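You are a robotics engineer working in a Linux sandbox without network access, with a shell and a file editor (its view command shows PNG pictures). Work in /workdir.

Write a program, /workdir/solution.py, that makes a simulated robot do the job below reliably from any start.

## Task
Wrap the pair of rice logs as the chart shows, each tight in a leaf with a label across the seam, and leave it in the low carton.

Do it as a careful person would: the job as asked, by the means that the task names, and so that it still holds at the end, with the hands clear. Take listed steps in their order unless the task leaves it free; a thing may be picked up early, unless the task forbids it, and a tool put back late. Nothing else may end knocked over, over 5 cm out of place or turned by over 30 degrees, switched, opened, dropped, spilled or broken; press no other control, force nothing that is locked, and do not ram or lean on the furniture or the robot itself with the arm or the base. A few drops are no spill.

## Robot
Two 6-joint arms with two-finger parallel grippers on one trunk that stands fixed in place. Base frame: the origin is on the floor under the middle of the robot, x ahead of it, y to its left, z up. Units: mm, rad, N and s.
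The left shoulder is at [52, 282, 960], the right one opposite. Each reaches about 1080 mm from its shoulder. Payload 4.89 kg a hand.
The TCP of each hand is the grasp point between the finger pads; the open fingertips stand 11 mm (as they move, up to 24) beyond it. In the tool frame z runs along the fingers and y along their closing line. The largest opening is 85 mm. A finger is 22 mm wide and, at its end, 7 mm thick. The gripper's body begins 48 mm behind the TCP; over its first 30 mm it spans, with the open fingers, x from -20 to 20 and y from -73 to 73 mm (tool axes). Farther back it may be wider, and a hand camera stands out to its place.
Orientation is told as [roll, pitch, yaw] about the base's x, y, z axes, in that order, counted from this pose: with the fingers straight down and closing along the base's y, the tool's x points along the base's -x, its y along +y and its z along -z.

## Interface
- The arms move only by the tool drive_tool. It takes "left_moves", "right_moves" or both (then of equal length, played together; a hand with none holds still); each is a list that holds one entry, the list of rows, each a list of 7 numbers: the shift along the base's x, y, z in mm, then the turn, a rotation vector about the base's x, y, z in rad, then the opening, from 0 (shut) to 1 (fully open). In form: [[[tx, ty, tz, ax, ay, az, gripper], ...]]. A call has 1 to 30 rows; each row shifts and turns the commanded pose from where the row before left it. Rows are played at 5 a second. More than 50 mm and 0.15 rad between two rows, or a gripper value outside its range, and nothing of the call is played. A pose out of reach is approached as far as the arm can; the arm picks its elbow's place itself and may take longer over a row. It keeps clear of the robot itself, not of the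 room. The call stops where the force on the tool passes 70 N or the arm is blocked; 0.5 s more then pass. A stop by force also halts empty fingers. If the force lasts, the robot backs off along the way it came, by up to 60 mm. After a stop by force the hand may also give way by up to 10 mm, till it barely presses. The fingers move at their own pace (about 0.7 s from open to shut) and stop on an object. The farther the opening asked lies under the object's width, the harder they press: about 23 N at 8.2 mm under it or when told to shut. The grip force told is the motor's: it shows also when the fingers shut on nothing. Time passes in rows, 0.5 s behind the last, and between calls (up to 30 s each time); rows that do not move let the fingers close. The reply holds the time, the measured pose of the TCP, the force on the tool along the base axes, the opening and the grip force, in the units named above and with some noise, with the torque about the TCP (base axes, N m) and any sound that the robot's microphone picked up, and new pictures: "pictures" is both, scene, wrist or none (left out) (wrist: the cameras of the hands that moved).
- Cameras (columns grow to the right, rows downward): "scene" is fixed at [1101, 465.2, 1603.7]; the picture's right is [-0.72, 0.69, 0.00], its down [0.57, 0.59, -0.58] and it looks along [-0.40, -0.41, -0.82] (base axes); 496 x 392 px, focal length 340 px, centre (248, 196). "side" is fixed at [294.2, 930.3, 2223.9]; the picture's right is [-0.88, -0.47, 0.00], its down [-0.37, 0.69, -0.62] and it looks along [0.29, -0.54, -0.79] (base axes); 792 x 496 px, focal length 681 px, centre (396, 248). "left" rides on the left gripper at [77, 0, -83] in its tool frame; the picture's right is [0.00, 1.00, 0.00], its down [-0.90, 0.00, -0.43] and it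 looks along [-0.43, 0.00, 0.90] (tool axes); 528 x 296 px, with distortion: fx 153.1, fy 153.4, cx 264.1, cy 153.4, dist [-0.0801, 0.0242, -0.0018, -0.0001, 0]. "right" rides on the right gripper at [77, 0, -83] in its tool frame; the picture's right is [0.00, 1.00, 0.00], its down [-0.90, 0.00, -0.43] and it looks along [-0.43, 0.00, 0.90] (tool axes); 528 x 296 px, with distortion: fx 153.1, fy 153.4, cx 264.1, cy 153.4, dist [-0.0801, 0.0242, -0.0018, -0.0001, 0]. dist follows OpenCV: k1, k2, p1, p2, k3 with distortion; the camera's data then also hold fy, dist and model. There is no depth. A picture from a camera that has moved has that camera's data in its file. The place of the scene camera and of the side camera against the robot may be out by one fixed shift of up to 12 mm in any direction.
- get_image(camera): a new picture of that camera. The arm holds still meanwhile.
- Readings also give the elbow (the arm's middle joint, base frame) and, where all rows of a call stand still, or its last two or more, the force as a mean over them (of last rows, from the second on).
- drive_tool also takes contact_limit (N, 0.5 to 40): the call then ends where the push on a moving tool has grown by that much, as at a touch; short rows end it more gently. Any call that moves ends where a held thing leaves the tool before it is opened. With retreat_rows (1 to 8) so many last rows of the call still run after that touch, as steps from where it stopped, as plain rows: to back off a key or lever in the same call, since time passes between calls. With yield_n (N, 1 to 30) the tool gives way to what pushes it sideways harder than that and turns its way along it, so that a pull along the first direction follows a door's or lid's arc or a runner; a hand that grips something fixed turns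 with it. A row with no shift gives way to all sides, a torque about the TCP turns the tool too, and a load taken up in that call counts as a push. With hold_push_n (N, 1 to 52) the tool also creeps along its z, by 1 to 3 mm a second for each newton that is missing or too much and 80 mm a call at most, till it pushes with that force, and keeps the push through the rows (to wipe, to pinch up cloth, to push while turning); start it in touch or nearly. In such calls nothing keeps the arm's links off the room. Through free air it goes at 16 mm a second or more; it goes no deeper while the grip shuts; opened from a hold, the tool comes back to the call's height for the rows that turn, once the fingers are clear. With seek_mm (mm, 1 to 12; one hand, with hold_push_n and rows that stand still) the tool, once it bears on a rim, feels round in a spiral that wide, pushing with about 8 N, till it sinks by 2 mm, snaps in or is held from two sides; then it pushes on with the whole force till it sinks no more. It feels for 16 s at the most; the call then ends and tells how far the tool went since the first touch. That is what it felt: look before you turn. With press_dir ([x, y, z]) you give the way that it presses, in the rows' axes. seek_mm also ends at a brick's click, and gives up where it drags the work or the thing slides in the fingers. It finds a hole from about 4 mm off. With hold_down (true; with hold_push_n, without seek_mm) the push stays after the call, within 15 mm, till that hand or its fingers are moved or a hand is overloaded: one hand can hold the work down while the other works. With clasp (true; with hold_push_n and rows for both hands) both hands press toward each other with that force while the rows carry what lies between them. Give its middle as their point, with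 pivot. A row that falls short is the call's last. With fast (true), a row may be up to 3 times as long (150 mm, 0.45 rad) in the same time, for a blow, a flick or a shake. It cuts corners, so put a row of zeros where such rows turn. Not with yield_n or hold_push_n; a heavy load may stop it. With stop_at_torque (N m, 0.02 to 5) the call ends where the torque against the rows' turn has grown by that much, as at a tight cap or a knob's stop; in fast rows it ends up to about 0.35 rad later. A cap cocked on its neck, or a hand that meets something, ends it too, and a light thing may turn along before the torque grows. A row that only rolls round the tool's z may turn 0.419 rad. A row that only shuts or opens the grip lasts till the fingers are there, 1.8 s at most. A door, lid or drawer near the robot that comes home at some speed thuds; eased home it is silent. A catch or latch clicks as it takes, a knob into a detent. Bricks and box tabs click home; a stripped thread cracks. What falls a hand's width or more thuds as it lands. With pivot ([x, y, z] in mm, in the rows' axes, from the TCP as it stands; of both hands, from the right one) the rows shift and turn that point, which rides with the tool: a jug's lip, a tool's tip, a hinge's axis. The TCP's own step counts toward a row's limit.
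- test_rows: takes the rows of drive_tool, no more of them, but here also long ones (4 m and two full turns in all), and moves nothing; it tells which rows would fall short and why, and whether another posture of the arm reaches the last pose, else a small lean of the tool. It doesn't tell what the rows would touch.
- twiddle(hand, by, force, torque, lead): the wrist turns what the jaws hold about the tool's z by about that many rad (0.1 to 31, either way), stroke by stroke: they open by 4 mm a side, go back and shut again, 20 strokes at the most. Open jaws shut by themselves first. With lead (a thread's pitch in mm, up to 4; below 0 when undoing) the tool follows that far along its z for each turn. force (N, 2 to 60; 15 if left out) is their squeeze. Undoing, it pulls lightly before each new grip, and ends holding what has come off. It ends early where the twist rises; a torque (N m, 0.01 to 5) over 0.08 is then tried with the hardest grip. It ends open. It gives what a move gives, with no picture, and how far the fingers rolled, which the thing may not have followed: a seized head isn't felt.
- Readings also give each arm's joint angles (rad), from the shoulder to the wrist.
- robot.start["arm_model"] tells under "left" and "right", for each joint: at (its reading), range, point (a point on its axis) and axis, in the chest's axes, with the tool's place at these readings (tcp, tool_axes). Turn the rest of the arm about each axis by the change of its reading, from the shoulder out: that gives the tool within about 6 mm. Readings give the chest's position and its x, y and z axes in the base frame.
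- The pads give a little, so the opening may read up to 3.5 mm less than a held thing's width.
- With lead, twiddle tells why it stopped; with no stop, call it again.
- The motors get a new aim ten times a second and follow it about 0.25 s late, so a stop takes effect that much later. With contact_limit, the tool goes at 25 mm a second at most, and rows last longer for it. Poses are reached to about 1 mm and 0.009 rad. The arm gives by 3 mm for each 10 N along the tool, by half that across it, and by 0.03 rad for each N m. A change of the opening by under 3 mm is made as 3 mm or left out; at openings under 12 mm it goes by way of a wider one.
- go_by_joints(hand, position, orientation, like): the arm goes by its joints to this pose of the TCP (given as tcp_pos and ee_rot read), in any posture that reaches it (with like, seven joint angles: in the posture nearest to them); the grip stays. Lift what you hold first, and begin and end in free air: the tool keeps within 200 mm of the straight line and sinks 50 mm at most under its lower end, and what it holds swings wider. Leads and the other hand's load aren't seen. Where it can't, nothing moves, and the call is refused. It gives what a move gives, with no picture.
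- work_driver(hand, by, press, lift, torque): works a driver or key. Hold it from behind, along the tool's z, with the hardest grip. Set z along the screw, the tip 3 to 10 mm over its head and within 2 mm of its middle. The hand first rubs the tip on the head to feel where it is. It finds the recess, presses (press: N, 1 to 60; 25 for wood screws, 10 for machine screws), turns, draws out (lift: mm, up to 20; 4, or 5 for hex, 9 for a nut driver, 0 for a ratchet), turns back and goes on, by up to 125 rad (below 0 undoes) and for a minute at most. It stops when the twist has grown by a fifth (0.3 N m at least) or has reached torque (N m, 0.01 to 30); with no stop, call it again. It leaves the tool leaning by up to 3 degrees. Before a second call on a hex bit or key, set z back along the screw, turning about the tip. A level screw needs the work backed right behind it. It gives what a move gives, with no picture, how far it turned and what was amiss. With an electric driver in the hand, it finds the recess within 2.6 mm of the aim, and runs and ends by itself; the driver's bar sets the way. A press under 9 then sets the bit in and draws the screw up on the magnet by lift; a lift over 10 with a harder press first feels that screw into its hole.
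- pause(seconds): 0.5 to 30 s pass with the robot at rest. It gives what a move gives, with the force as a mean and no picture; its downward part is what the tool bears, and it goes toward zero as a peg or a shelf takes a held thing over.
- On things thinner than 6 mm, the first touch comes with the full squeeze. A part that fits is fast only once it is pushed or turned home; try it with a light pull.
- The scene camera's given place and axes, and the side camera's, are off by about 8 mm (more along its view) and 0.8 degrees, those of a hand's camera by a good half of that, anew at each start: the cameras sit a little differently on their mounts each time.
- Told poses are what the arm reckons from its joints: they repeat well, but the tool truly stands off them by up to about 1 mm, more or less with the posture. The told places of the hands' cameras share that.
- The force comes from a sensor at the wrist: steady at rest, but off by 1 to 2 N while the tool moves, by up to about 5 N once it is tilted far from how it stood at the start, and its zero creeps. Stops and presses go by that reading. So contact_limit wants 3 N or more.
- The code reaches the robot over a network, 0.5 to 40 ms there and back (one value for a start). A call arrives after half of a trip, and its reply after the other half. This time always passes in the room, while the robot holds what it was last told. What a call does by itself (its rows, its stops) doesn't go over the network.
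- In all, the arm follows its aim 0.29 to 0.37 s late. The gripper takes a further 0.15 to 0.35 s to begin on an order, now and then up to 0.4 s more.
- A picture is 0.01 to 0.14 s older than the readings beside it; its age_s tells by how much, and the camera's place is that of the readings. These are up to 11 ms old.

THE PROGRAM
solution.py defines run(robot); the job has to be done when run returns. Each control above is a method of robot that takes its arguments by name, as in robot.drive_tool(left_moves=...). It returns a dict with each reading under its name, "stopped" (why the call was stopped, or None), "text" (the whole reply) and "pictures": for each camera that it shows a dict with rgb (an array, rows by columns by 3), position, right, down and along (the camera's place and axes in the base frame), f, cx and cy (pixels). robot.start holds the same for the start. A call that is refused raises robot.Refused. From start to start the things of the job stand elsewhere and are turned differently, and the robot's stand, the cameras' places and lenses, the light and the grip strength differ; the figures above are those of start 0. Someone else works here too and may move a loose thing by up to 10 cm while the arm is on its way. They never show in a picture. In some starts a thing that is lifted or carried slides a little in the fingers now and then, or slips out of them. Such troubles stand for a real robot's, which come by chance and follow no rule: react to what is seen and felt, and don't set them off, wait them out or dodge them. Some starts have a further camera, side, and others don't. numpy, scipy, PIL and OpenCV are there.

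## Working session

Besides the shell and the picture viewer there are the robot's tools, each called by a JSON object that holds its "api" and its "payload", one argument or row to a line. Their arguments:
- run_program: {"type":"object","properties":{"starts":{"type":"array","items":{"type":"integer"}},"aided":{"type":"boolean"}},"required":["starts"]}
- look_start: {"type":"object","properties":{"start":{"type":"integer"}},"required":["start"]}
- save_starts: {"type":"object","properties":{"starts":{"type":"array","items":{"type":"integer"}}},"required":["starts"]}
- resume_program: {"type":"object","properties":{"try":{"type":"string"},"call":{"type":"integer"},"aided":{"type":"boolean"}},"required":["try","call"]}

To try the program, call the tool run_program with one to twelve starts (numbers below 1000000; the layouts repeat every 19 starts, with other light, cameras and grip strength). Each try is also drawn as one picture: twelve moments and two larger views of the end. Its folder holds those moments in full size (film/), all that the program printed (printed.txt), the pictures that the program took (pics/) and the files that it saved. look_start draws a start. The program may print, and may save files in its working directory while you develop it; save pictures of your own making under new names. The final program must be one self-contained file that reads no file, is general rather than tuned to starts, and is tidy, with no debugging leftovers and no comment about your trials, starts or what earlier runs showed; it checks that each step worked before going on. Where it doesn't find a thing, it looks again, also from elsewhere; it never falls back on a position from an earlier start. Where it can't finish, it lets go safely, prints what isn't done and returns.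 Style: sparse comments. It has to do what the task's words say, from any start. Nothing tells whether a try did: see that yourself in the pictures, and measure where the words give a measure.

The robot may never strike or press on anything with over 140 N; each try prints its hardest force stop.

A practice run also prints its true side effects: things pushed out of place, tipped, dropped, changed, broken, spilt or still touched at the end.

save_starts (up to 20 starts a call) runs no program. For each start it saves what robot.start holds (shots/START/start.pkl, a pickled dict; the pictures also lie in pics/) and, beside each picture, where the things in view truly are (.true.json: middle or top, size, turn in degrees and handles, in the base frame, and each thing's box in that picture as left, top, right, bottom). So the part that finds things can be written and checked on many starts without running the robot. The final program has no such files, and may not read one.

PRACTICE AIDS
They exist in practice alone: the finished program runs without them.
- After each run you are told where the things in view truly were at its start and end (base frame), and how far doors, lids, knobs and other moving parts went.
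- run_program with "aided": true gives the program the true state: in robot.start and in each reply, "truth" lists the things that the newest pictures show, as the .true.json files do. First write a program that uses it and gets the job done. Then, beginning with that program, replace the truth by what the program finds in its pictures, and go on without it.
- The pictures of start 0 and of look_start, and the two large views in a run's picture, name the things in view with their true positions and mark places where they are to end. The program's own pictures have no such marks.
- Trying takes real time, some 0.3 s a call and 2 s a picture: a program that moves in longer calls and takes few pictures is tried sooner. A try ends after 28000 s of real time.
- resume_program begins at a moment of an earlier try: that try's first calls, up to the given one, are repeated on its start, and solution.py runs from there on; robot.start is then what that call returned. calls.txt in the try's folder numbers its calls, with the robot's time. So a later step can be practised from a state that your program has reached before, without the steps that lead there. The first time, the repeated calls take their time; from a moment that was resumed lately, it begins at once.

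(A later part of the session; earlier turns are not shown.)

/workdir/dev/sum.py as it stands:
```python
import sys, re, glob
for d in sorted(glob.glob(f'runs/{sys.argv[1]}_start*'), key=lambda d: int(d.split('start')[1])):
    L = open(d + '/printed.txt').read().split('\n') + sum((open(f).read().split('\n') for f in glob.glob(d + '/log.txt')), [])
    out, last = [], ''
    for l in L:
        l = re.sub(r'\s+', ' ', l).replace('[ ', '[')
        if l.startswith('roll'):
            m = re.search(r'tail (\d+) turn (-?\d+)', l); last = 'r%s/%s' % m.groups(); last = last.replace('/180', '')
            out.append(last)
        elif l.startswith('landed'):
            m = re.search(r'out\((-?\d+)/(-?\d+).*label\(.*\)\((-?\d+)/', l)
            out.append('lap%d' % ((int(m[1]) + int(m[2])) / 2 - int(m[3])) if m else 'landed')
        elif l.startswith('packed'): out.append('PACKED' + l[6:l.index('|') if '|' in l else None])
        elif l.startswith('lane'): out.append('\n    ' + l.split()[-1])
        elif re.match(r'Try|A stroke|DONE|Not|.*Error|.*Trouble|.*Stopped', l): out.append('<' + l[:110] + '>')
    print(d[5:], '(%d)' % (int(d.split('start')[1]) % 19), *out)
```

```bash
cd /workdir; python3 dev/sum.py 034; python3 dev/folds.py 034 | sed -E 's/ x-?[0-9] w.*g[0-9]+//; s/air in[-0-9,]+ \| //'
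```

```text
034_start211 (2) 
    left r32 r18 r19 lap25 r16 r14 r16 r12 r13/-103 r14/-55 r16/0 PACKED [-0.8 -0.1 0. ] 0  
    right r37 r20 r20 lap32 r21 r14 r13 r12/-110 r12/-63 r13/0 PACKED [-0. -2.2 0. ] 0  <DONE>
034_start314 (10) <Trying again: stopped in row 1 (left hand): the held thing left the tool; the commanded pose is now the measur> <Trying again: the left hand missed its grip> <Trying again: the left hand missed its grip> 
    left r43 r27 r27 r27 lap36 r28 r13 r14 r12/-110 r14/-52 r15/0 PACKED [-0.6 -0.1 0. ] 0  
    left r34 r21 r20 lap26 <Trying again: the leaf has come open> <Trying again: the roll is not in sight> <Trying again: the roll is not in sight> <Trying again: the roll is not in sight> <Trying again: the roll is not in sight> <Trying again: the roll is not in sight> < raise Trouble('too many tries')> <<run_path>.Trouble: too many tries>
034_start315 (11) 
    left r35 r22 r22 lap25 r19 r14 r14 r13 r90/0 PACKED [0.1 0.4 0. ] 0  
    left r35 r23 r22 lap25 r18 r14 r14 r12 r14/-64 r13/0 PACKED [1.3 1.9 0. ] 0  <DONE>
034_start317 (13) 
    left r40 r20 r19 lap30 r19 r14 r15 r13 r12/-60 r14/0 PACKED [2.6 -0.2 0. ] 0  
    right r33 r18 r19 lap25 r15 r17 r15 r17 r12 r14/-61 r12/0 PACKED [-0.7 -0.1 0. ] 0  <DONE>
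034_start318 (14) 
    left r29 r18 r19 lap24 r15 r14 r15 r12 r16/-60 r16/0 PACKED [-0.5 -1.8 0. ] 0  
    left r32 r18 r19 lap28 r16 r17 r17 <A stroke failed: stopped in row 7 (left hand): the held thing left the tool; the commanded pose is now the mea> r17 <A stroke failed: stopped in row 12 (left hand): the held thing left the tool; the commanded pose is now the me> r19 <A stroke failed: stopped in row 7 (left hand): the held thing left the tool; the commanded pose is now the mea> r19 <A stroke failed: stopped in row 12 (left hand): the held thing left the tool; the commanded pose is now the me> r22 <Trying again: the roll is not in sight> r21 r19 <A stroke failed: the left hand missed its grip> r21 <A stroke failed: the left hand missed its grip> r23 <A stroke failed: the left hand missed its grip> r21 <A stroke failed: the left hand missed its grip> r21 <A stroke failed: the left hand missed its grip> r22 <A stroke failed: the left hand missed its grip> r24 <A stroke failed: the left hand missed its grip> r24 <A stroke failed: the left hand missed its grip> r21 <A stroke failed: the left hand missed its grip> r24 <A stroke failed: the left hand missed its grip> r24 <A stroke failed: the left hand missed its grip> r21 <A stroke failed: the left hand missed its grip> r21 <A stroke failed: the left hand missed its grip> r24 <A stroke failed: the left hand missed its grip> <Trying again: the label does not come up> r23 r18 <A stroke failed: the left hand missed its grip> r21 <A stroke failed: the left hand missed its grip> r20 <A stroke failed: the left hand missed its grip> r23 <A stroke failed: the left hand missed its grip> r21 <A stroke failed: the left hand missed its grip> r20 <A stroke failed: the left hand missed its grip> r23 <A stroke failed: the left hand missed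 its grip> r24 <A stroke failed: the left hand missed its grip> r20 <A stroke failed: the left hand missed its grip> r21 <A stroke failed: the left hand missed its grip> r20 <A stroke failed: the left hand missed its grip> r20 <A stroke failed: the left hand missed its grip> r18 <A stroke failed: the left hand missed its grip> r18 <A stroke failed: the left hand missed its grip> <Trying again: the label does not come up> r18 r16 <A stroke failed: the left hand missed its grip> r20 <A stroke failed: the left hand missed its grip> r18 <A stroke failed: the left hand missed its grip> r18 <A stroke failed: the left hand missed its grip> r21 <A stroke failed: the left hand missed its grip> r17 <A stroke failed: the left hand missed its grip> r17 <A stroke failed: the left hand missed its grip> r18 <A stroke failed: the left hand missed its grip> r19 <A stroke failed: the left hand missed its grip> r19 <A stroke failed: the left hand missed its grip> r19 <A stroke failed: the left hand missed its grip> r19 <A stroke failed: the left hand missed its grip> r19 <A stroke failed: the left hand missed its grip> r20 <A stroke failed: the left hand missed its grip> <Trying again: the label does not come up> r19 <Trying again: stopped in row 3 (left hand): the force on the tool changed by as much as was asked; the command> r18 r17 <A stroke failed: the left hand missed its grip> r20 <A stroke failed: the left hand missed its grip> r18 <A stroke failed: the left hand missed its grip> r21 <A stroke failed: the left hand missed its grip> r19 <A stroke failed: the left hand missed its grip> r19 <A stroke failed: the left hand missed its grip> r19 <A stroke failed: the left hand missed its grip> r20 <A stroke failed: the left hand missed its grip> r24 <A stroke failed: the left hand missed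 its grip> r20 <A stroke failed: the left hand missed its grip> r21 <A stroke failed: the left hand missed its grip> r20 <A stroke failed: the left hand missed its grip> r20 <A stroke failed: the left hand missed its grip> r21 <A stroke failed: the left hand missed its grip> <Trying again: the label does not come up> < raise Trouble('too many tries')> <<run_path>.Trouble: too many tries>
034_start319 (15) 
    left r34 r18 r18 lap24 r12 r13 r14 r12 r12/0 PACKED [-0.7 -0.9 0. ] 0  
    left r35 r19 r19 lap25 r14 r14 r13 r12/-103 r13/0 PACKED [1.3 -0.7 0. ] 0  <DONE>
034_start320 (16) <Trying again: stopped in row 5 (left hand): the force on the tool changed by as much as was asked; the command> 
    left r38 r19 r19 lap26 r19 r14 r14 r12/-114 r14/-51 r14/0 PACKED [-0.1 -0.7 0. ] 0  
    right r39 r18 r19 lap31 r20 r14 r16 r13/-105 r14/-47 r15/0 PACKED [-0.8 -1.3 0. ] 0  <DONE>
034_start321 (17) 
    left r33 r21 r21 lap31 r17 r14 r13 r16 r12 r15/-57 r13/0 PACKED [1.9 1.8 0. ] 0  
    left r35 r20 r21 lap30 r17 r15 r14 r12/-96 r13/0 PACKED [0.3 0.3 0. ] 0  <DONE>
034_start322 (18) 
    left r32 r18 r18 lap25 r14 r14 r14 r13/-118 r14/-58 r14/0 PACKED [0.6 -0. 0. ] 0  
    left r31 r19 r19 lap35 r17 r14 r16 r12 r13/-60 r15/0 PACKED [1.8 0.6 0. ] 0  <DONE>
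211 l s110 fold in32 out54 top35 | 56 in-12 top21 | drawn in-6 top39 box45 | free in-11 out28
211 r s109 fold in29 out57 top35 | 56 in-10 top20 | drawn in-6 top40 box45 | free in-10 out34
314 l s110 fold in26 out55 top37 | 56 in-6 top22 | drawn in0 top42 box44 | free in-5 out38
314 l s111 fold in33 out54 top35 | 56 in-11 top21 | drawn in-7 top39 box45 | free in-11 out27
315 l s110 fold in30 out56 top35 | 56 in-12 top20 | drawn in-5 top39 box45 | free in-11 out32
315 l s112 fold in30 out56 top35 | 56 in-12 top21 | drawn in-6 top39 box45 | free in-12 out30
317 l s110 fold in30 out57 top35 | 56 in-8 top21 | drawn in-4 top40 box45 | free in-8 out35
317 r s111 fold in34 out54 top35 | 56 in-13 top21 | drawn in-7 top38 box45 | free in-11 out30
318 l s112 fold in32 out54 top35 | 56 in-11 top21 | drawn in-6 top41 box45 | free in-12 out25
318 l s111 fold in30 out54 top35 | 56 in-10 top21 | drawn in-6 top38 box45 | free in-10 out29
319 l s111 fold in34 out54 top35 | 56 in-12 top21 | drawn in-7 top38 box46 | free in-11 out32
319 l s111 fold in31 out54 top35 | 56 in-12 top21 | drawn in-7 top38 box45 | free in-10 out34
320 l s110 fold in30 out56 top35 | 56 in-9 top21 | drawn in-5 top39 box45 | free in-10 out36
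320 r s111 fold in30 out56 top35 | 56 in-10 top21 | drawn in-4 top40 box45 | free in-10 out37
321 l s111 fold in33 out53 top35 | 56 in-12 top21 | drawn in-8 top38 box45 | free in-12 out29
321 l s110 fold in30 out55 top35 | 56 in-10 top21 | drawn in-6 top39 box45 | free in-12 out30
322 l s112 fold in32 out52 top35 | 56 in-12 top20 | drawn in-7 top38 box45 | free in-12 out29
322 l s111 fold in30 out55 top35 | 56 in-11 top21 | drawn in-4 top41 box44 | free in-10 out27
```

```bash
cd /workdir; ls; wc -l dev/*.py; cat dev/core.py
```

```text
dev
pics
runs
shots
solution.py
start0
tmp
   417 dev/base.py
    14 dev/chk.py
   251 dev/core.py
     8 dev/dbg.py
    68 dev/dev.py
    33 dev/dry.py
    67 dev/dry2.py
    20 dev/e1.py
    37 dev/e10.py
    32 dev/e11.py
    43 dev/e12.py
    27 dev/e13.py
    25 dev/e14.py
    42 dev/e15.py
    44 dev/e16.py
    24 dev/e2.py
    28 dev/e20.py
    67 dev/e21.py
     9 dev/e22.py
    34 dev/e3.py
    31 dev/e4.py
    33 dev/e5.py
    30 dev/e6.py
    33 dev/e7.py
    26 dev/e8.py
    28 dev/e9.py
    18 dev/folds.py
   556 dev/job.py
    29 dev/kin.py
    18 dev/lay.py
    17 dev/mont.py
    45 dev/off.py
     5 dev/pick.py
    19 dev/prof.py
    18 dev/res.py
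    16 dev/sum.py
     6 dev/tr.py
   417 dev/vis.py
  2635 total
import contextlib
import itertools

import cv2
import numpy as np
from scipy.optimize import least_squares
from scipy.spatial.transform import Rotation as Rot

UP = np.array([0.0, 0.0, 1.0])
TOOL_DOWN = np.diag([-1.0, 1.0, -1.0])

# Arm geometry, mm.
PLANE_OFFSET, WRIST_LINK, HAND_LENGTH, ARM_REACH = 134.0, 100.0, 242.0, 802.0
FULL_OPEN = 85.0

# The things of the job, mm.
TABLE_Z, BOARD_Z = 740.0, 765.0
CRUISE_Z = 900.0

# Where the hands first look, over the table's left and right halves.
WORK_SPOT, PACKING_SPOT = np.array([780, 170, BOARD_Z]), np.array([850, -230, BOARD_Z])


class Trouble(Exception):
    """A step did not work."""


class Stopped(Trouble):
    """The robot ended a move early."""


def unit(v):
    v = np.asarray(v, float)
    return v / np.linalg.norm(v)


def rot(axis, deg):
    return Rot.from_rotvec(unit(axis) * np.radians(deg)).as_matrix()


def sin(deg):
    return np.sin(np.radians(deg))


def cos(deg):
    return np.cos(np.radians(deg))


def heading(v):
    return np.degrees(np.arctan2(v[1], v[0]))


def wrap(deg, period=360):
    return (deg + period / 2) % period - period / 2


def tool_axes(z, x):
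    z = unit(z)
    x = unit(x - z * (x @ z))
    return np.column_stack([x, np.cross(z, x), z])


def tip_length(width):
    """How far the fingertips stand beyond the TCP."""
    return np.sqrt(57.5 ** 2 - (width / 2 - 5.5) ** 2) - 33


def backed(pose, distance):
    return pose[0] - distance * pose[1][:, 2], pose[1]


def raised(pose, height):
    return pose[0] + height * UP, pose[1]


class Frame:
    """A level frame: u ahead, v to its left, heights from the origin."""

    def __init__(self, origin, yaw):
        self.o, self.yaw = np.array(origin, float), yaw
        self.u = np.array([cos(yaw), sin(yaw), 0.0])
        self.v = np.cross(UP, self.u)
        self.axes = np.column_stack([self.u, self.v, UP])

    def at(self, a, b=0.0, h=0.0):
        return self.o + self.axes @ (a, b, h)

    def world(self, points):
        return self.o + np.asarray(points, float) @ self.axes.T

    def local(self, points):
        return (np.asarray(points, float) - self.o) @ self.axes

    def moved(self, a, b=0.0, turn=0.0):
        return Frame(self.at(a, b), self.yaw + turn)

    def toward(self, other, share):
        return Frame(self.o + (other.o - self.o) * share, self.yaw + wrap(other.yaw - self.yaw) * share)

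    def facing(self, yaw, period=180):
        """The same thing's frame, turned by whole periods to face as near that way as it can."""
        return Frame(self.o, yaw + wrap(self.yaw - yaw, period))

    def distance(self, other):
        return np.linalg.norm((other.o - self.o)[:2])


class Arm:
    def __init__(self, robot, name):
        self.robot, self.name = robot, name
        self.side = 1 if name == 'left' else -1
        self.shoulder = np.array(robot.start['chest position']) + robot.start['arm_model'][name]['point'][0]
        self.mount = np.zeros(6)
        self.reply = robot.start
        self.opening = min(FULL_OPEN, self.width)
        self.p, self.R = self.measured()

    def read(self, key):
        return np.array(self.reply[f'{self.name}_{key}'], float)

    @property
    def width(self):
        return float(self.read('gripper_width'))

    @property
    def holding(self):
        return self.read('gripper_force') > 1.5 and self.width > 25

    @property
    def pose(self):
        return self.p, self.R

    def measured(self):
        return self.read('tcp_pos'), Rot.from_euler('xyz', self.read('ee_rot')).as_matrix() @ TOOL_DOWN

    def _wrist(self, p, z):
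        """The last wrist link's direction, and the reach to spare, for a tool at p that points along z."""
        w = p - HAND_LENGTH * z - self.shoulder
        pan = heading(w) + self.side * np.degrees(np.arcsin(PLANE_OFFSET / np.hypot(*w[:2])))
        out = np.array([cos(pan), sin(pan), 0.0])
        link = unit(np.cross(z, np.cross(UP, out)))
        joint = w - WRIST_LINK * link
        return link, ARM_REACH - np.hypot(joint @ out, joint[2])

    def spare(self, *poses):
        return min(self._wrist(p, R[:, 2])[1] for p, R in (pose[:2] for pose in poses))

    def roll_of(self, p, R):
        home = -self._wrist(p, R[:, 2])[0]
        return np.degrees(np.arctan2(R[:, 0] @ np.cross(R[:, 2], home), R[:, 0] @ home))

    def rolled(self, p, z, roll):
        return p, tool_axes(z, rot(z, roll) @ -self._wrist(p, z)[0])

    def outward(self, p):
        return unit((p - self.shoulder) * (1, 1, 0))

    def reachable(self, p, R):
        """The pose, drawn toward the shoulder if it lies too far."""
        return p + min(0, self.spare((p, R))) * self.outward(p), R

    def _rows(self, way, step, turn):
        """The rows through the way, and the pose after each."""
        p, R, opening, rows, poses = self.p, self.R, self.opening, [], []
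        for pose in way:
            opening = pose[2] if len(pose) > 2 else opening
            shift, spin = pose[0] - p, Rot.from_matrix(pose[1] @ R.T).as_rotvec()
            n = max(1, int(np.ceil(max(np.linalg.norm(shift) / step, np.degrees(np.linalg.norm(spin)) / turn))))
            rows += [[float(v) for v in (*shift / n, *spin / n, opening / FULL_OPEN)]] * n
            poses += [(p + shift * t, Rot.from_rotvec(spin * t).as_matrix() @ R, opening) for t in np.arange(1, n + 1) / n]
            p, R = pose[:2]
        return rows, poses

    def _play(self, rows, options):
        """Tells why the rows were stopped, if they were."""
        for i in range(0, len(rows), 30):
            self.reply = self.robot.drive_tool(**{f'{self.name}_moves': [rows[i:i + 30]]}, **options)
            self.opening = rows[i:i + 30][-1][6] * FULL_OPEN
            if self.reply['stopped']:
                return self.reply['stopped']

    def path(self, way, step=45.0, turn=8.3, **options):
        """Goes through the poses (p, R[, opening]) in rows of at most so many mm and degrees."""
        for _ in range(4):
            rows, poses = self._rows(way, step, turn)
            stop = self._play(rows, options)
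            if not stop:
                self.p, self.R = poses[-1][:2]
                return
            self.p, self.R = self.measured()
            # A loss that the grip force does not bear out is no reason to stop.
            if 'held thing' not in stop or not self.holding:
                break
            way = poses[np.argmin([np.linalg.norm(pose[0] - self.p) for pose in poses]):]
        raise Stopped(stop)

    def feel(self, pose, limit, slack):
        """Goes to the pose gently; a touch may end the move only within the slack of it."""
        try:
            self.path([pose], step=5, contact_limit=limit)
        except Stopped:
            if np.linalg.norm(self.p - pose[0]) > slack:
                raise

    def grip(self, opening):
        self.path([(self.p, self.R, opening)])

    def clamp(self, opening, widest):
        """Shuts to the opening, and a little more if the grip is weak."""
        for less in (0, 3.2):
            with contextlib.suppress(Stopped):
                self.grip(opening - less)
            if self.read('gripper_force') > 2.5:
                break
        if not self.holding or self.width > widest:
            raise Trouble(f'the {self.name} hand missed its grip')

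    def route(self, pose, over=None):
        """Poses that lead up to a height, across without winding the wrist through its stop, and down."""
        p0, p1 = self.p.copy(), pose[0].copy()
        if over is not None:
            p0[2], p1[2] = max(p0[2], over), max(p1[2], over)
        r0, r1 = self.roll_of(p0, self.R), self.roll_of(p1, pose[1])
        z0, z1 = self.R[:, 2], pose[1][:, 2]
        n = int(max(np.linalg.norm(p1 - p0) / 42, np.hypot(r1 - r0, np.degrees(np.arccos(min(1, z0 @ z1)))) / 7)) + 1
        way = [(p0, self.R)] if p0[2] > self.p[2] else []
        way += [self.rolled(p0 + (p1 - p0) * t, unit(z0 + (z1 - z0) * t), r0 + (r1 - r0) * t)
                for t in np.linspace(0, 1, n + 1)[1:]]
        way = [self.reachable(*w) for w in way]
        return (way if p1[2] > pose[0][2] else way[:-1]) + [pose]

    def travel(self, pose, over=CRUISE_Z, opening=None, **pace):
        way = self.route(pose[:2], over)
        self.path(way if opening is None else [(*w, opening) for w in way], **pace)
        self.p, self.R = self.measured()

    def park(self, opening=FULL_OPEN):
        p = self.shoulder + (540, 15 * self.side, 20)
        if np.linalg.norm(p - self.p) > 10:
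            self.travel(self.rolled(p, -UP, 0), opening=opening)

    def view(self, target, distance, roll=0.0, lean=0.0, beyond=0.0):
        """A pose that shows the target, leaning outward as far as the reach asks."""
        target = np.asarray(target, float)
        while True:
            z = sin(lean) * self.outward(target) - cos(lean) * UP
            p, R = self.rolled(target - distance * z, z, roll)
            pose = p - beyond * R[:, 0], R
            if self.spare(pose) > 10 or lean >= 50:
                return pose
            lean += 2.5
```

```bash
cd /workdir; cat dev/vis.py
```

```text
# ---------------------------------------------------------------- seeing

LEAF_LENGTH, LEAF_WIDTH = 165.0, 70.0
LOG_LENGTH, LOG_WIDTH = 58.0, 33.0
TRAY_Z, CARTON_Z = 744.0, 744.0
CARTON = (170.0, 140.0, 40.0)

# Linear mixes of red, green and blue that fall off at a thing's edge.
LEAFY, RICY, BLUISH, BROWNISH = (-1, 1, -0.2), (1, 0, 0), (-1, 0, 0.8), (0.8, 0, -1)


class Shot:
    """A hand camera's picture, balanced so that the table is white."""

    def __init__(self, arm, picture):
        self.arm = arm
        self.position = np.array(picture['position'], float)
        self.axes = Rot.from_matrix(np.column_stack([picture[k] for k in ('right', 'down', 'along')])).as_matrix()
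        self.focal = np.array([picture['f'], picture.get('fy', picture['f'])])
        self.centre = np.array([picture['cx'], picture['cy']]) + PIXEL
        self.dist = np.array(picture.get('dist', np.zeros(5)), float)
        rgb = picture['rgb'].astype(np.float32)
        pale = rgb[rgb.min(2) > 0.72 * rgb.max(2)]
        self.rgb = rgb / np.median(pale[pale[:, 1] >= np.percentile(pale[:, 1], 70)], 0)

    def camera(self, mount=None):
        mount = self.arm.mount if mount is None else mount
        return self.position + self.axes @ mount[:3], self.axes @ Rot.from_rotvec(mount[3:], degrees=True).as_matrix()

    def project(self, points, mount=None):
        eye, axes = self.camera(mount)
        c = (points - eye) @ axes
        x, y = np.moveaxis(np.clip(c[..., :2] / np.maximum(c[..., 2:], 1e-3), -4, 4), -1, 0)
        k1, k2, p1, p2, k3 = self.dist
        r2 = x * x + y * y
        gain = 1 + r2 * (k1 + r2 * (k2 + r2 * k3))
        bent = (x * gain + 2 * p1 * x * y + p2 * (r2 + 2 * x * x), y * gain + 2 * p2 * x * y + p1 * (r2 + 2 * y * y))
        return np.stack(bent, -1) * self.focal + self.centre

    def sample(self, pixels):
        """Colours at a two-dimensional array of pixels; NaN outside the picture."""
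        return cv2.remap(self.rgb, pixels.astype(np.float32), None, cv2.INTER_LINEAR, borderValue=(np.nan,) * 3)

    def colours(self, points):
        return self.sample(self.project(points))

    def plan(self, frame, a, b, h=0.0):
        """The colours on a level plane at one cell a millimetre, indexed [a, b], and the cells' places."""
        cells = np.stack(np.meshgrid(np.arange(*a), np.arange(*b), [h], indexing='ij'), -1)[:, :, 0]
        return self.colours(frame.world(cells)), cells


def shares(rgb):
    return np.moveaxis(rgb / (rgb.sum(-1, keepdims=True) + 0.05), -1, 0)


def is_green(rgb):
    r, g, b = shares(rgb)
    return (g - r > 0.035) & (g - b > 0.035)


def is_blue(rgb):
    r, g, b = shares(rgb)
    return (b - r > 0.15) & (b > g)


def is_brown(rgb):
    r, g, b = shares(rgb)
    return (r - b > 0.14) & (r - g > 0.04) & (g > b)


def is_label(rgb):
    r, g, b = shares(rgb)
    return (g - r < 0.015) & (np.abs(r - b) < 0.055) & (rgb[..., 2] > 0.33)


def patches(mask, cells, least, gap=3):
    """The cells of each connected patch of at least so many cells, largest first."""
    kernel = np.ones((gap, gap), np.uint8)
    mask = cv2.morphologyEx(cv2.morphologyEx(mask.astype(np.uint8), cv2.MORPH_CLOSE, kernel), cv2.MORPH_OPEN, kernel)
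    _, ids, stats, _ = cv2.connectedComponentsWithStats(mask)
    order = 1 + np.argsort(-stats[1:, cv2.CC_STAT_AREA])
    return [cells[ids == i] for i in order if stats[i, cv2.CC_STAT_AREA] >= least]


def rectangle(patch):
    """Middle, heading of the long side, length and width."""
    middle, (length, width), yaw = cv2.minAreaRect(patch[:, :2].astype(np.float32))
    if width > length:
        length, width, yaw = width, length, yaw + 90
    return np.array(middle), wrap(yaw, 180), length, width


def box(length, width, *heights):
    return np.array([(a * length / 2, b * width / 2, h) for h in heights for a in (-1, 1) for b in (-1, 1)])


def silhouette(shot, frame, corners):
    """The edges of a convex body's outline, in its own frame, with the inside on their left as the camera sees it."""
    eye, axes = shot.camera()
    c = (frame.world(corners) - eye) @ axes
    ring = corners[cv2.convexHull((c[:, :2] / c[:, 2:] * 1000).astype(np.float32), returnPoints=False)[::-1, 0]]
    return list(zip(ring, np.roll(ring, -1, 0)))


def search(shot, guess, marks, score, reach, turns):
    """The frame near the guess at whose marks the colours score best, and that score."""
    for step in (4, 1):
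        shifts = np.stack(np.meshgrid(*[np.arange(-reach, reach + 1, step)] * 2, [0]), -1).reshape(-1, 3) @ guess.axes.T
        tries = []
        for turn in range(-turns, turns + 1, step):
            turned = guess.moved(0, 0, turn)
            scores = score(shot.colours(turned.world(marks(turned)) + shifts[:, None]))
            tries.append((scores.max() - abs(turn) * 1e-4, Frame(guess.o + shifts[scores.argmax()], turned.yaw)))
        best, guess = max(tries, key=lambda pair: pair[0])
        reach = turns = 4
    return guess, best


def edge_points(shot, frame, edges, mix, span):
    """For points along the edges: the points, the nearby pixels where the mix falls off most, the normals."""
    points, ahead = [], []
    for start, end in edges:
        length = np.linalg.norm(end - start)
        for t in np.arange(2.0, length - 1.9, 2.5):
            points.append(start + (end - start) * t / length)
            ahead.append(start + (end - start) * (t + 1) / length)
    points = np.array(points)
    pixels = shot.project(frame.world(points))
    along = shot.project(frame.world(ahead)) - pixels
    normals = along[:, ::-1] * (-1, 1) / (np.linalg.norm(along, axis=1, keepdims=True) + 1e-9)
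    offsets = np.arange(-span - 1.5, span + 1.6, 0.25)
    rgb = shot.sample(pixels[:, None] + offsets[:, None] * normals[:, None])
    profile = np.nan_to_num(rgb) @ np.array(mix, float)
    fall = profile[:, :-8] - profile[:, 8:]
    peak = fall.max(1, keepdims=True)
    near = np.abs(np.arange(fall.shape[1]) - fall.argmax(1)[:, None]) <= 6
    weight = np.maximum(fall - 0.5 * peak, 0) * near + 1e-9
    found = pixels + normals * (weight @ offsets[4:-4] / weight.sum(1))[:, None]
    good = np.isfinite(rgb).all((1, 2)) & (peak[:, 0] > 0.05)
    return points[good], found[good], normals[good], len(points)


def align(shots, frames, outline, mix, spans=(6, 3, 2), calibrate=False):
    """Fits the frames, and if asked the camera's mount, to the edges. Also tells the share of edge that fits."""
    arm = shots[0].arm
    for span in spans:
        seen = [(shot, i, *edge_points(shot, frame, outline(shot, frame), mix, span))
                for shot in shots for i, frame in enumerate(frames)]
        count = 3 * len(frames)

        def misses(x):
            mount = x[count + 1:] if calibrate else None
            moved = [frame.moved(*x[3 * i:3 * i + 3]) for i, frame in enumerate(frames)]
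            out = [((shot.project(moved[i].world(points), mount) - found) * normals).sum(1) + x[count]
                   for shot, i, points, found, normals, _ in seen]
            return np.concatenate(out + [x[:count] / 20, x[count:count + 1], x[count + 1:] / MOUNT_SPREAD[:len(x) - count - 1]])

        x = np.r_[np.zeros(count + 1), arm.mount if calibrate else []]
        x = least_squares(misses, x, loss='cauchy', f_scale=span / 4).x
        fitting = np.sum(np.abs(misses(x)[:-len(x)]) < 1.2) / sum(s[-1] for s in seen)
        frames = [frame.moved(*x[3 * i:3 * i + 3]) for i, frame in enumerate(frames)]
        if calibrate:
            arm.mount = x[count + 1:]
    align.grow = x[count]
    return frames, fitting


MOUNT_SPREAD = np.array([8.0, 8.0, 8.0, 1.0, 1.0, 1.0])
PIXEL = -0.5
ON_BOARD = Frame((0, 0, BOARD_Z), 0)


def leaf_outline(shot, frame):
    return silhouette(shot, frame, box(LEAF_LENGTH, LEAF_WIDTH, 0.5))


def spot_leaves(shot, logs=()):
    """Open leaves, each by its middle, from left to right. The logs may hide parts of them."""
    rgb, cells = shot.plan(ON_BOARD, (600, 1050), (-350, 500))
    green, leaves = is_green(rgb), []
    for log in logs:
        if abs(log.o[2] - BOARD_Z) < 5:
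            green |= (np.abs(log.local(cells)[..., :2]) < (40, 15)).all(-1)
    for patch in patches(green, cells, 5500, 5):
        middle, yaw, length, width = rectangle(patch)
        if abs(length - LEAF_LENGTH) < 25 and abs(width - LEAF_WIDTH) < 15:
            leaves.append(Frame((*middle, BOARD_Z), yaw))
    return sorted(leaves, key=lambda leaf: -leaf.o[1])


def is_rice(rgb):
    r, g, b = shares(rgb)
    return (r - b > 0.018) & (g - b > 0.012) & (np.abs(r - g) < 0.03) & (rgb[..., 0] > 0.3)


def prism(radius, length, height, sides=16):
    """A roll that lies across its frame, its axis at the given height."""
    turns = np.arange(0.5, sides) * 360 / sides
    return np.array([(radius * sin(t), b, height + radius * cos(t)) for t in turns for b in (-length / 2, length / 2)])


def log_outline(shot, frame):
    return silhouette(shot, frame, prism(17.3, LOG_LENGTH - 4, LOG_WIDTH / 2, 8))


def spot_logs(shot, frame, a, b):
    """Bare logs within bounds in the frame, each by a frame on its support whose u runs across it."""
    rgb, cells = shot.plan(frame, a, b, LOG_WIDTH / 2 + 2)
    logs = []
    for patch in patches(is_rice(cv2.GaussianBlur(rgb, (0, 0), 1.2)), cells, 1100, 5):
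        middle, _, length, width = rectangle(patch)
        if 45 < length < 90 and 26 < width < 55:
            yaw = heading(np.linalg.eigh(np.cov(patch[:, :2].T))[1][:, 0])
            logs.append(Frame(frame.at(*middle), wrap(frame.yaw + yaw, 180)))
        elif 3400 < len(patch) < 7000 and length < 140:
            logs.append(one_of_two(shot, Frame(frame.at(*middle), 0)))
    return [log for log in logs if stands_out(shot, log)]


def one_of_two(shot, guess):
    """One of two logs that lie close together."""
    def marks(frame):
        return np.vstack([spread(silhouette(shot, frame, prism(17 + grow, LOG_LENGTH - 4 + 2 * grow, LOG_WIDTH / 2, 8)), 40)
                          for grow in (-4, 4)])

    def score(rgb):
        pale = ~(is_blue(rgb) | is_green(rgb) | is_brown(rgb))
        return 2 * pale[:, :40].mean(1) - pale[:, 40:].mean(1)

    return search(shot, guess, marks, score, 36, 88)[0]


def stands_out(shot, log):
    """Whether the pale patch lies on something coloured."""
    rgb = shot.colours(log.world([spread(silhouette(shot, log, prism(25, LOG_LENGTH + 16, LOG_WIDTH / 2, 8)), 40)]))
    return np.mean(is_blue(rgb) | is_green(rgb) | is_brown(rgb)) > 0.4


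def on_board(board, points, margin=0.0):
    return (np.abs(board.local(points)[..., :2]) < np.array(BOARD) / 2 - margin).all(-1)


def supported(shot, board, thing):
    """Slides a log or roll along the line of sight until it lies on the board, or else as low as the tray."""
    eye, middle = shot.camera()[0], thing.at(0, 0, ROLL_RADIUS)
    for z in (BOARD_Z, TRAY_Z):
        place = eye + (middle - eye) * (z + ROLL_RADIUS - eye[2]) / (middle[2] - eye[2]) - ROLL_RADIUS * UP
        if on_board(board, place):
            break
    return Frame(place, thing.yaw)


def spot_board(shot, guess):
    (board,), fitting = align([shot], [guess], lambda shot, frame: silhouette(shot, frame, box(*BOARD, 0, TABLE_Z - BOARD_Z)),
                              BROWNISH, (12, 6, 3, 2))
    spot_board.fit = fitting
    return board if fitting > 0.5 else None


def carton_outline(shot, frame):
    return silhouette(shot, frame, box(*CARTON[:2], 0, CARTON[2]))


def spot_carton(shot, board):
    """The carton, by a frame on the table whose u runs along it."""
    rgb, cells = shot.plan(Frame((0, 0, TABLE_Z), 0), (560, 1000), (-560, 200), CARTON[2] - 5)
    for patch in patches(is_brown(rgb) & ~on_board(board, cells, -15), cells, 14000, 9):
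        middle, yaw, length, width = rectangle(patch)
        if abs(length - CARTON[0]) < 35 and abs(width - CARTON[1]) < 35:
            fits = [align([shot], [Frame((*middle, TABLE_Z), yaw + turn)], carton_outline, BROWNISH, (9, 5, 2))
                    for turn in (0, 90)]
            (carton,), fitting = max(fits, key=lambda fit: fit[1])
            spot_carton.fit = [f[1] for f in fits]
            if fitting > 0.5:
                return carton


BOARD = (180.0, 270.0)
LABEL_LENGTH, LABEL_WIDTH = 62.0, 28.0
LABEL_SLOPE, LABEL_TOP, LABEL_PLACES = 52.7, 858.0 - TABLE_Z, (27.0, -27.0)
PLATE_EDGE, PLATE_HALF = 40.5, 64.0


def on_plate(s, b):
    """A point so far down the labels' slope, in the holder's frame, whose origin is under the labels' tops."""
    return np.array([s * cos(LABEL_SLOPE), b, LABEL_TOP - s * sin(LABEL_SLOPE)])


def holder_outline(places):
    ring = [(75, PLATE_HALF), (PLATE_EDGE, PLATE_HALF)]
    for b in places:
        near, far = b + LABEL_WIDTH / 2, b - LABEL_WIDTH / 2
        ring += [(PLATE_EDGE, near), (LABEL_LENGTH, near), (LABEL_LENGTH, far), (PLATE_EDGE, far)]
    ring = [on_plate(*p) for p in ring + [(PLATE_EDGE, -PLATE_HALF), (75, -PLATE_HALF)]]
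    return lambda shot, frame: list(zip(ring, ring[1:]))


def spot_blue(shot):
    """The label holder's rough place, from its dark blue."""
    rgb, cells = shot.plan(Frame((0, 0, TABLE_Z), 0), (720, 1250), (-600, 150), 45)
    found = patches(is_blue(rgb) & (rgb[..., 1] < 0.56 * rgb[..., 2]), cells, 3000, 7)
    return Frame((*found[0].mean(0)[:2], TABLE_Z), 70).moved(-69, -35) if found else None


def spot_holder(shot, guess):
    """The holder's frame and the places on it that still have a label."""
    blue = [on_plate(s, b) for s in (45, 56, 71) for b in (-58, -48, -7, 7, 48, 58)]
    blue += [on_plate(71, b) for b in (-27, 27)] + [(a, 55, 10) for a in (70, 105, 140)] + [(143, 25, 10)]
    clear = [on_plate(s, b) for s in (20, 35) for b in (-58, -48, -7, 7, 48, 58)] + [on_plate(48, -71)]
    clear += [(a, 78, 5) for a in (90, 115, 140)] + [(168, b, 5) for b in (-20, 20, 50)]
    feet = np.array([[on_plate(s, b + off) for s in (46, 56) for off in (-9, 0, 9)] for b in LABEL_PLACES])

    def score(hits):
        bare = hits[:, -12:].reshape(-1, 2, 6).sum(2)
        body = hits[:, :len(blue)].sum(1) - hits[:, len(blue):-12].sum(1)
        return body - bare.min(1) - np.minimum(bare.max(1), 7 - bare.max(1))

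    marks = np.vstack([blue, clear, *feet])
    holder, _ = search(shot, guess, lambda frame: marks, lambda rgb: score(is_blue(rgb)), 48, 48)
    places = [b for b, n in zip(LABEL_PLACES, is_blue(shot.colours(holder.world(feet))).sum(1)) if n < 3]
    (holder,), fitting = align([shot], [holder], holder_outline(places), BLUISH, (4, 3, 2))
    return (holder, places) if fitting > 0.55 and places else None


ROLL_RADIUS, LABEL_ARC = 18.2, 186.0


def rear_outline(shot, frame, grow=0.0):
    """A roll's outline without its front, where the leaf's tail may lie."""
    edges = silhouette(shot, frame, prism(ROLL_RADIUS + grow, LEAF_WIDTH + 2 * grow, 17.8))
    return [(p, q) for p, q in edges if p[0] + q[0] < 1.2 * ROLL_RADIUS]


def roll_outline(shot, frame):
    return silhouette(shot, frame, prism(ROLL_RADIUS + 0.3, LEAF_WIDTH, 17.8))


def spread(edges, count):
    """So many points, evenly along the edges."""
    starts, ends = np.array(edges).swapaxes(0, 1)
    lengths = np.linalg.norm(ends - starts, axis=1)
    along = (np.arange(count) + 0.5) / count * lengths.sum()
    i = np.searchsorted(lengths.cumsum(), along)
    return ends[i] + (starts - ends)[i] * ((lengths.cumsum()[i] - along) / lengths[i])[:, None]


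def spot_roll(shot, guess, reach=28, turns=16):
    """The roll near the guess, by a frame on its support whose u runs across it."""
    def marks(frame):
        return np.vstack([spread(rear_outline(shot, frame, grow), 30) for grow in (-3.5, 3.5)])

    def score(rgb):
        green = is_green(rgb)
        return green[:, :30].mean(1) - green[:, 30:].mean(1)

    roll, best = search(shot, guess, marks, score, reach, turns)
    outline = rear_outline if tail_of(shot, roll) > 21 else roll_outline
    (roll,), fitting = align([shot], [roll], outline, LEAFY, (5, 3, 2))
    spot_roll.fit = best, fitting
    return roll if best > 0.55 and best + fitting > 1.0 else None


def spot_loose_roll(shot, board, packed):
    """A roll anywhere in view, other than the packed ones."""
    rgb, cells = shot.plan(ON_BOARD, (520, 975), (-560, 650), 8)
    green = is_green(rgb)
    for other in packed:
        green &= (np.abs(other.local(ON_BOARD.world(cells))[..., :2]) > (27, 48)).any(-1)
    for patch in patches(green, cells, 400, 5):
        if rectangle(patch)[2] < 115:
            guess = supported(shot, board, Frame((*patch.mean(0)[:2], BOARD_Z - 10), -90))
            roll = spot_roll(shot, guess, 32, 88)
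            if roll and all(roll.distance(other) > 32 for other in packed):
                return roll


def tail_of(shot, roll):
    """How far the leaf reaches ahead of the roll's middle."""
    rgb = shot.plan(roll, (12, 90), (-29, -17))[0]
    return 12 + np.argmax(np.r_[0, np.cumsum(np.mean(rgb[..., 1] > rgb[..., 0], 1) - 0.5)])


def label_turn(shot, roll):
    """How many degrees the label's middle has gone past the roll's top."""
    a, _, h = roll.local(shot.camera()[0])
    turns = np.arange(-57, 58, 3) + round(heading((h - ROLL_RADIUS, a)))
    rgb = shot.colours(roll.world([[(ROLL_RADIUS * sin(t), b, ROLL_RADIUS * (1 + cos(t))) for b in range(-8, 9, 2)]
                                   for t in turns]))
    label, leaf = (turns[test(rgb).mean(1) > 0.5] for test in (is_label, is_green))
    if len(label) < 3:
        return 180
    if len(leaf) < 2:
        return 0
    return label.max() - LABEL_ARC / 2 if leaf.mean() > label.mean() else label.min() + LABEL_ARC / 2


def label_outline(shot, frame):
    ring = np.array([(25, 14, 1.5), (0, 14, 0.3), (0, -14, 0.3), (25, -14, 1.5)], float)
    return list(zip(ring, ring[1:]))


def spot_label(shot, guess):
    """The free end of the label that lies on the board near the guess."""
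    marks = np.array([(a, b, 0.5) for a in (3, 12, 22) for b in (-11, 0, 11)]
                     + [(-3, b, 0) for b in (-10, 0, 10)] + [(a, b, 0) for a in (3, 12, 22) for b in (-17, 17)])

    def score(rgb):
        pale = is_label(rgb)
        return pale[:, :9].mean(1) - pale[:, 9:].mean(1)

    label, best = search(shot, guess, lambda frame: marks, score, 16, 20)
    (label,), fitting = align([shot], [label], label_outline, (0, 0, 1), (4, 3, 2))
    spot_label.fit = best, fitting
    return label if best > 0.7 and fitting > 0.5 else None
```

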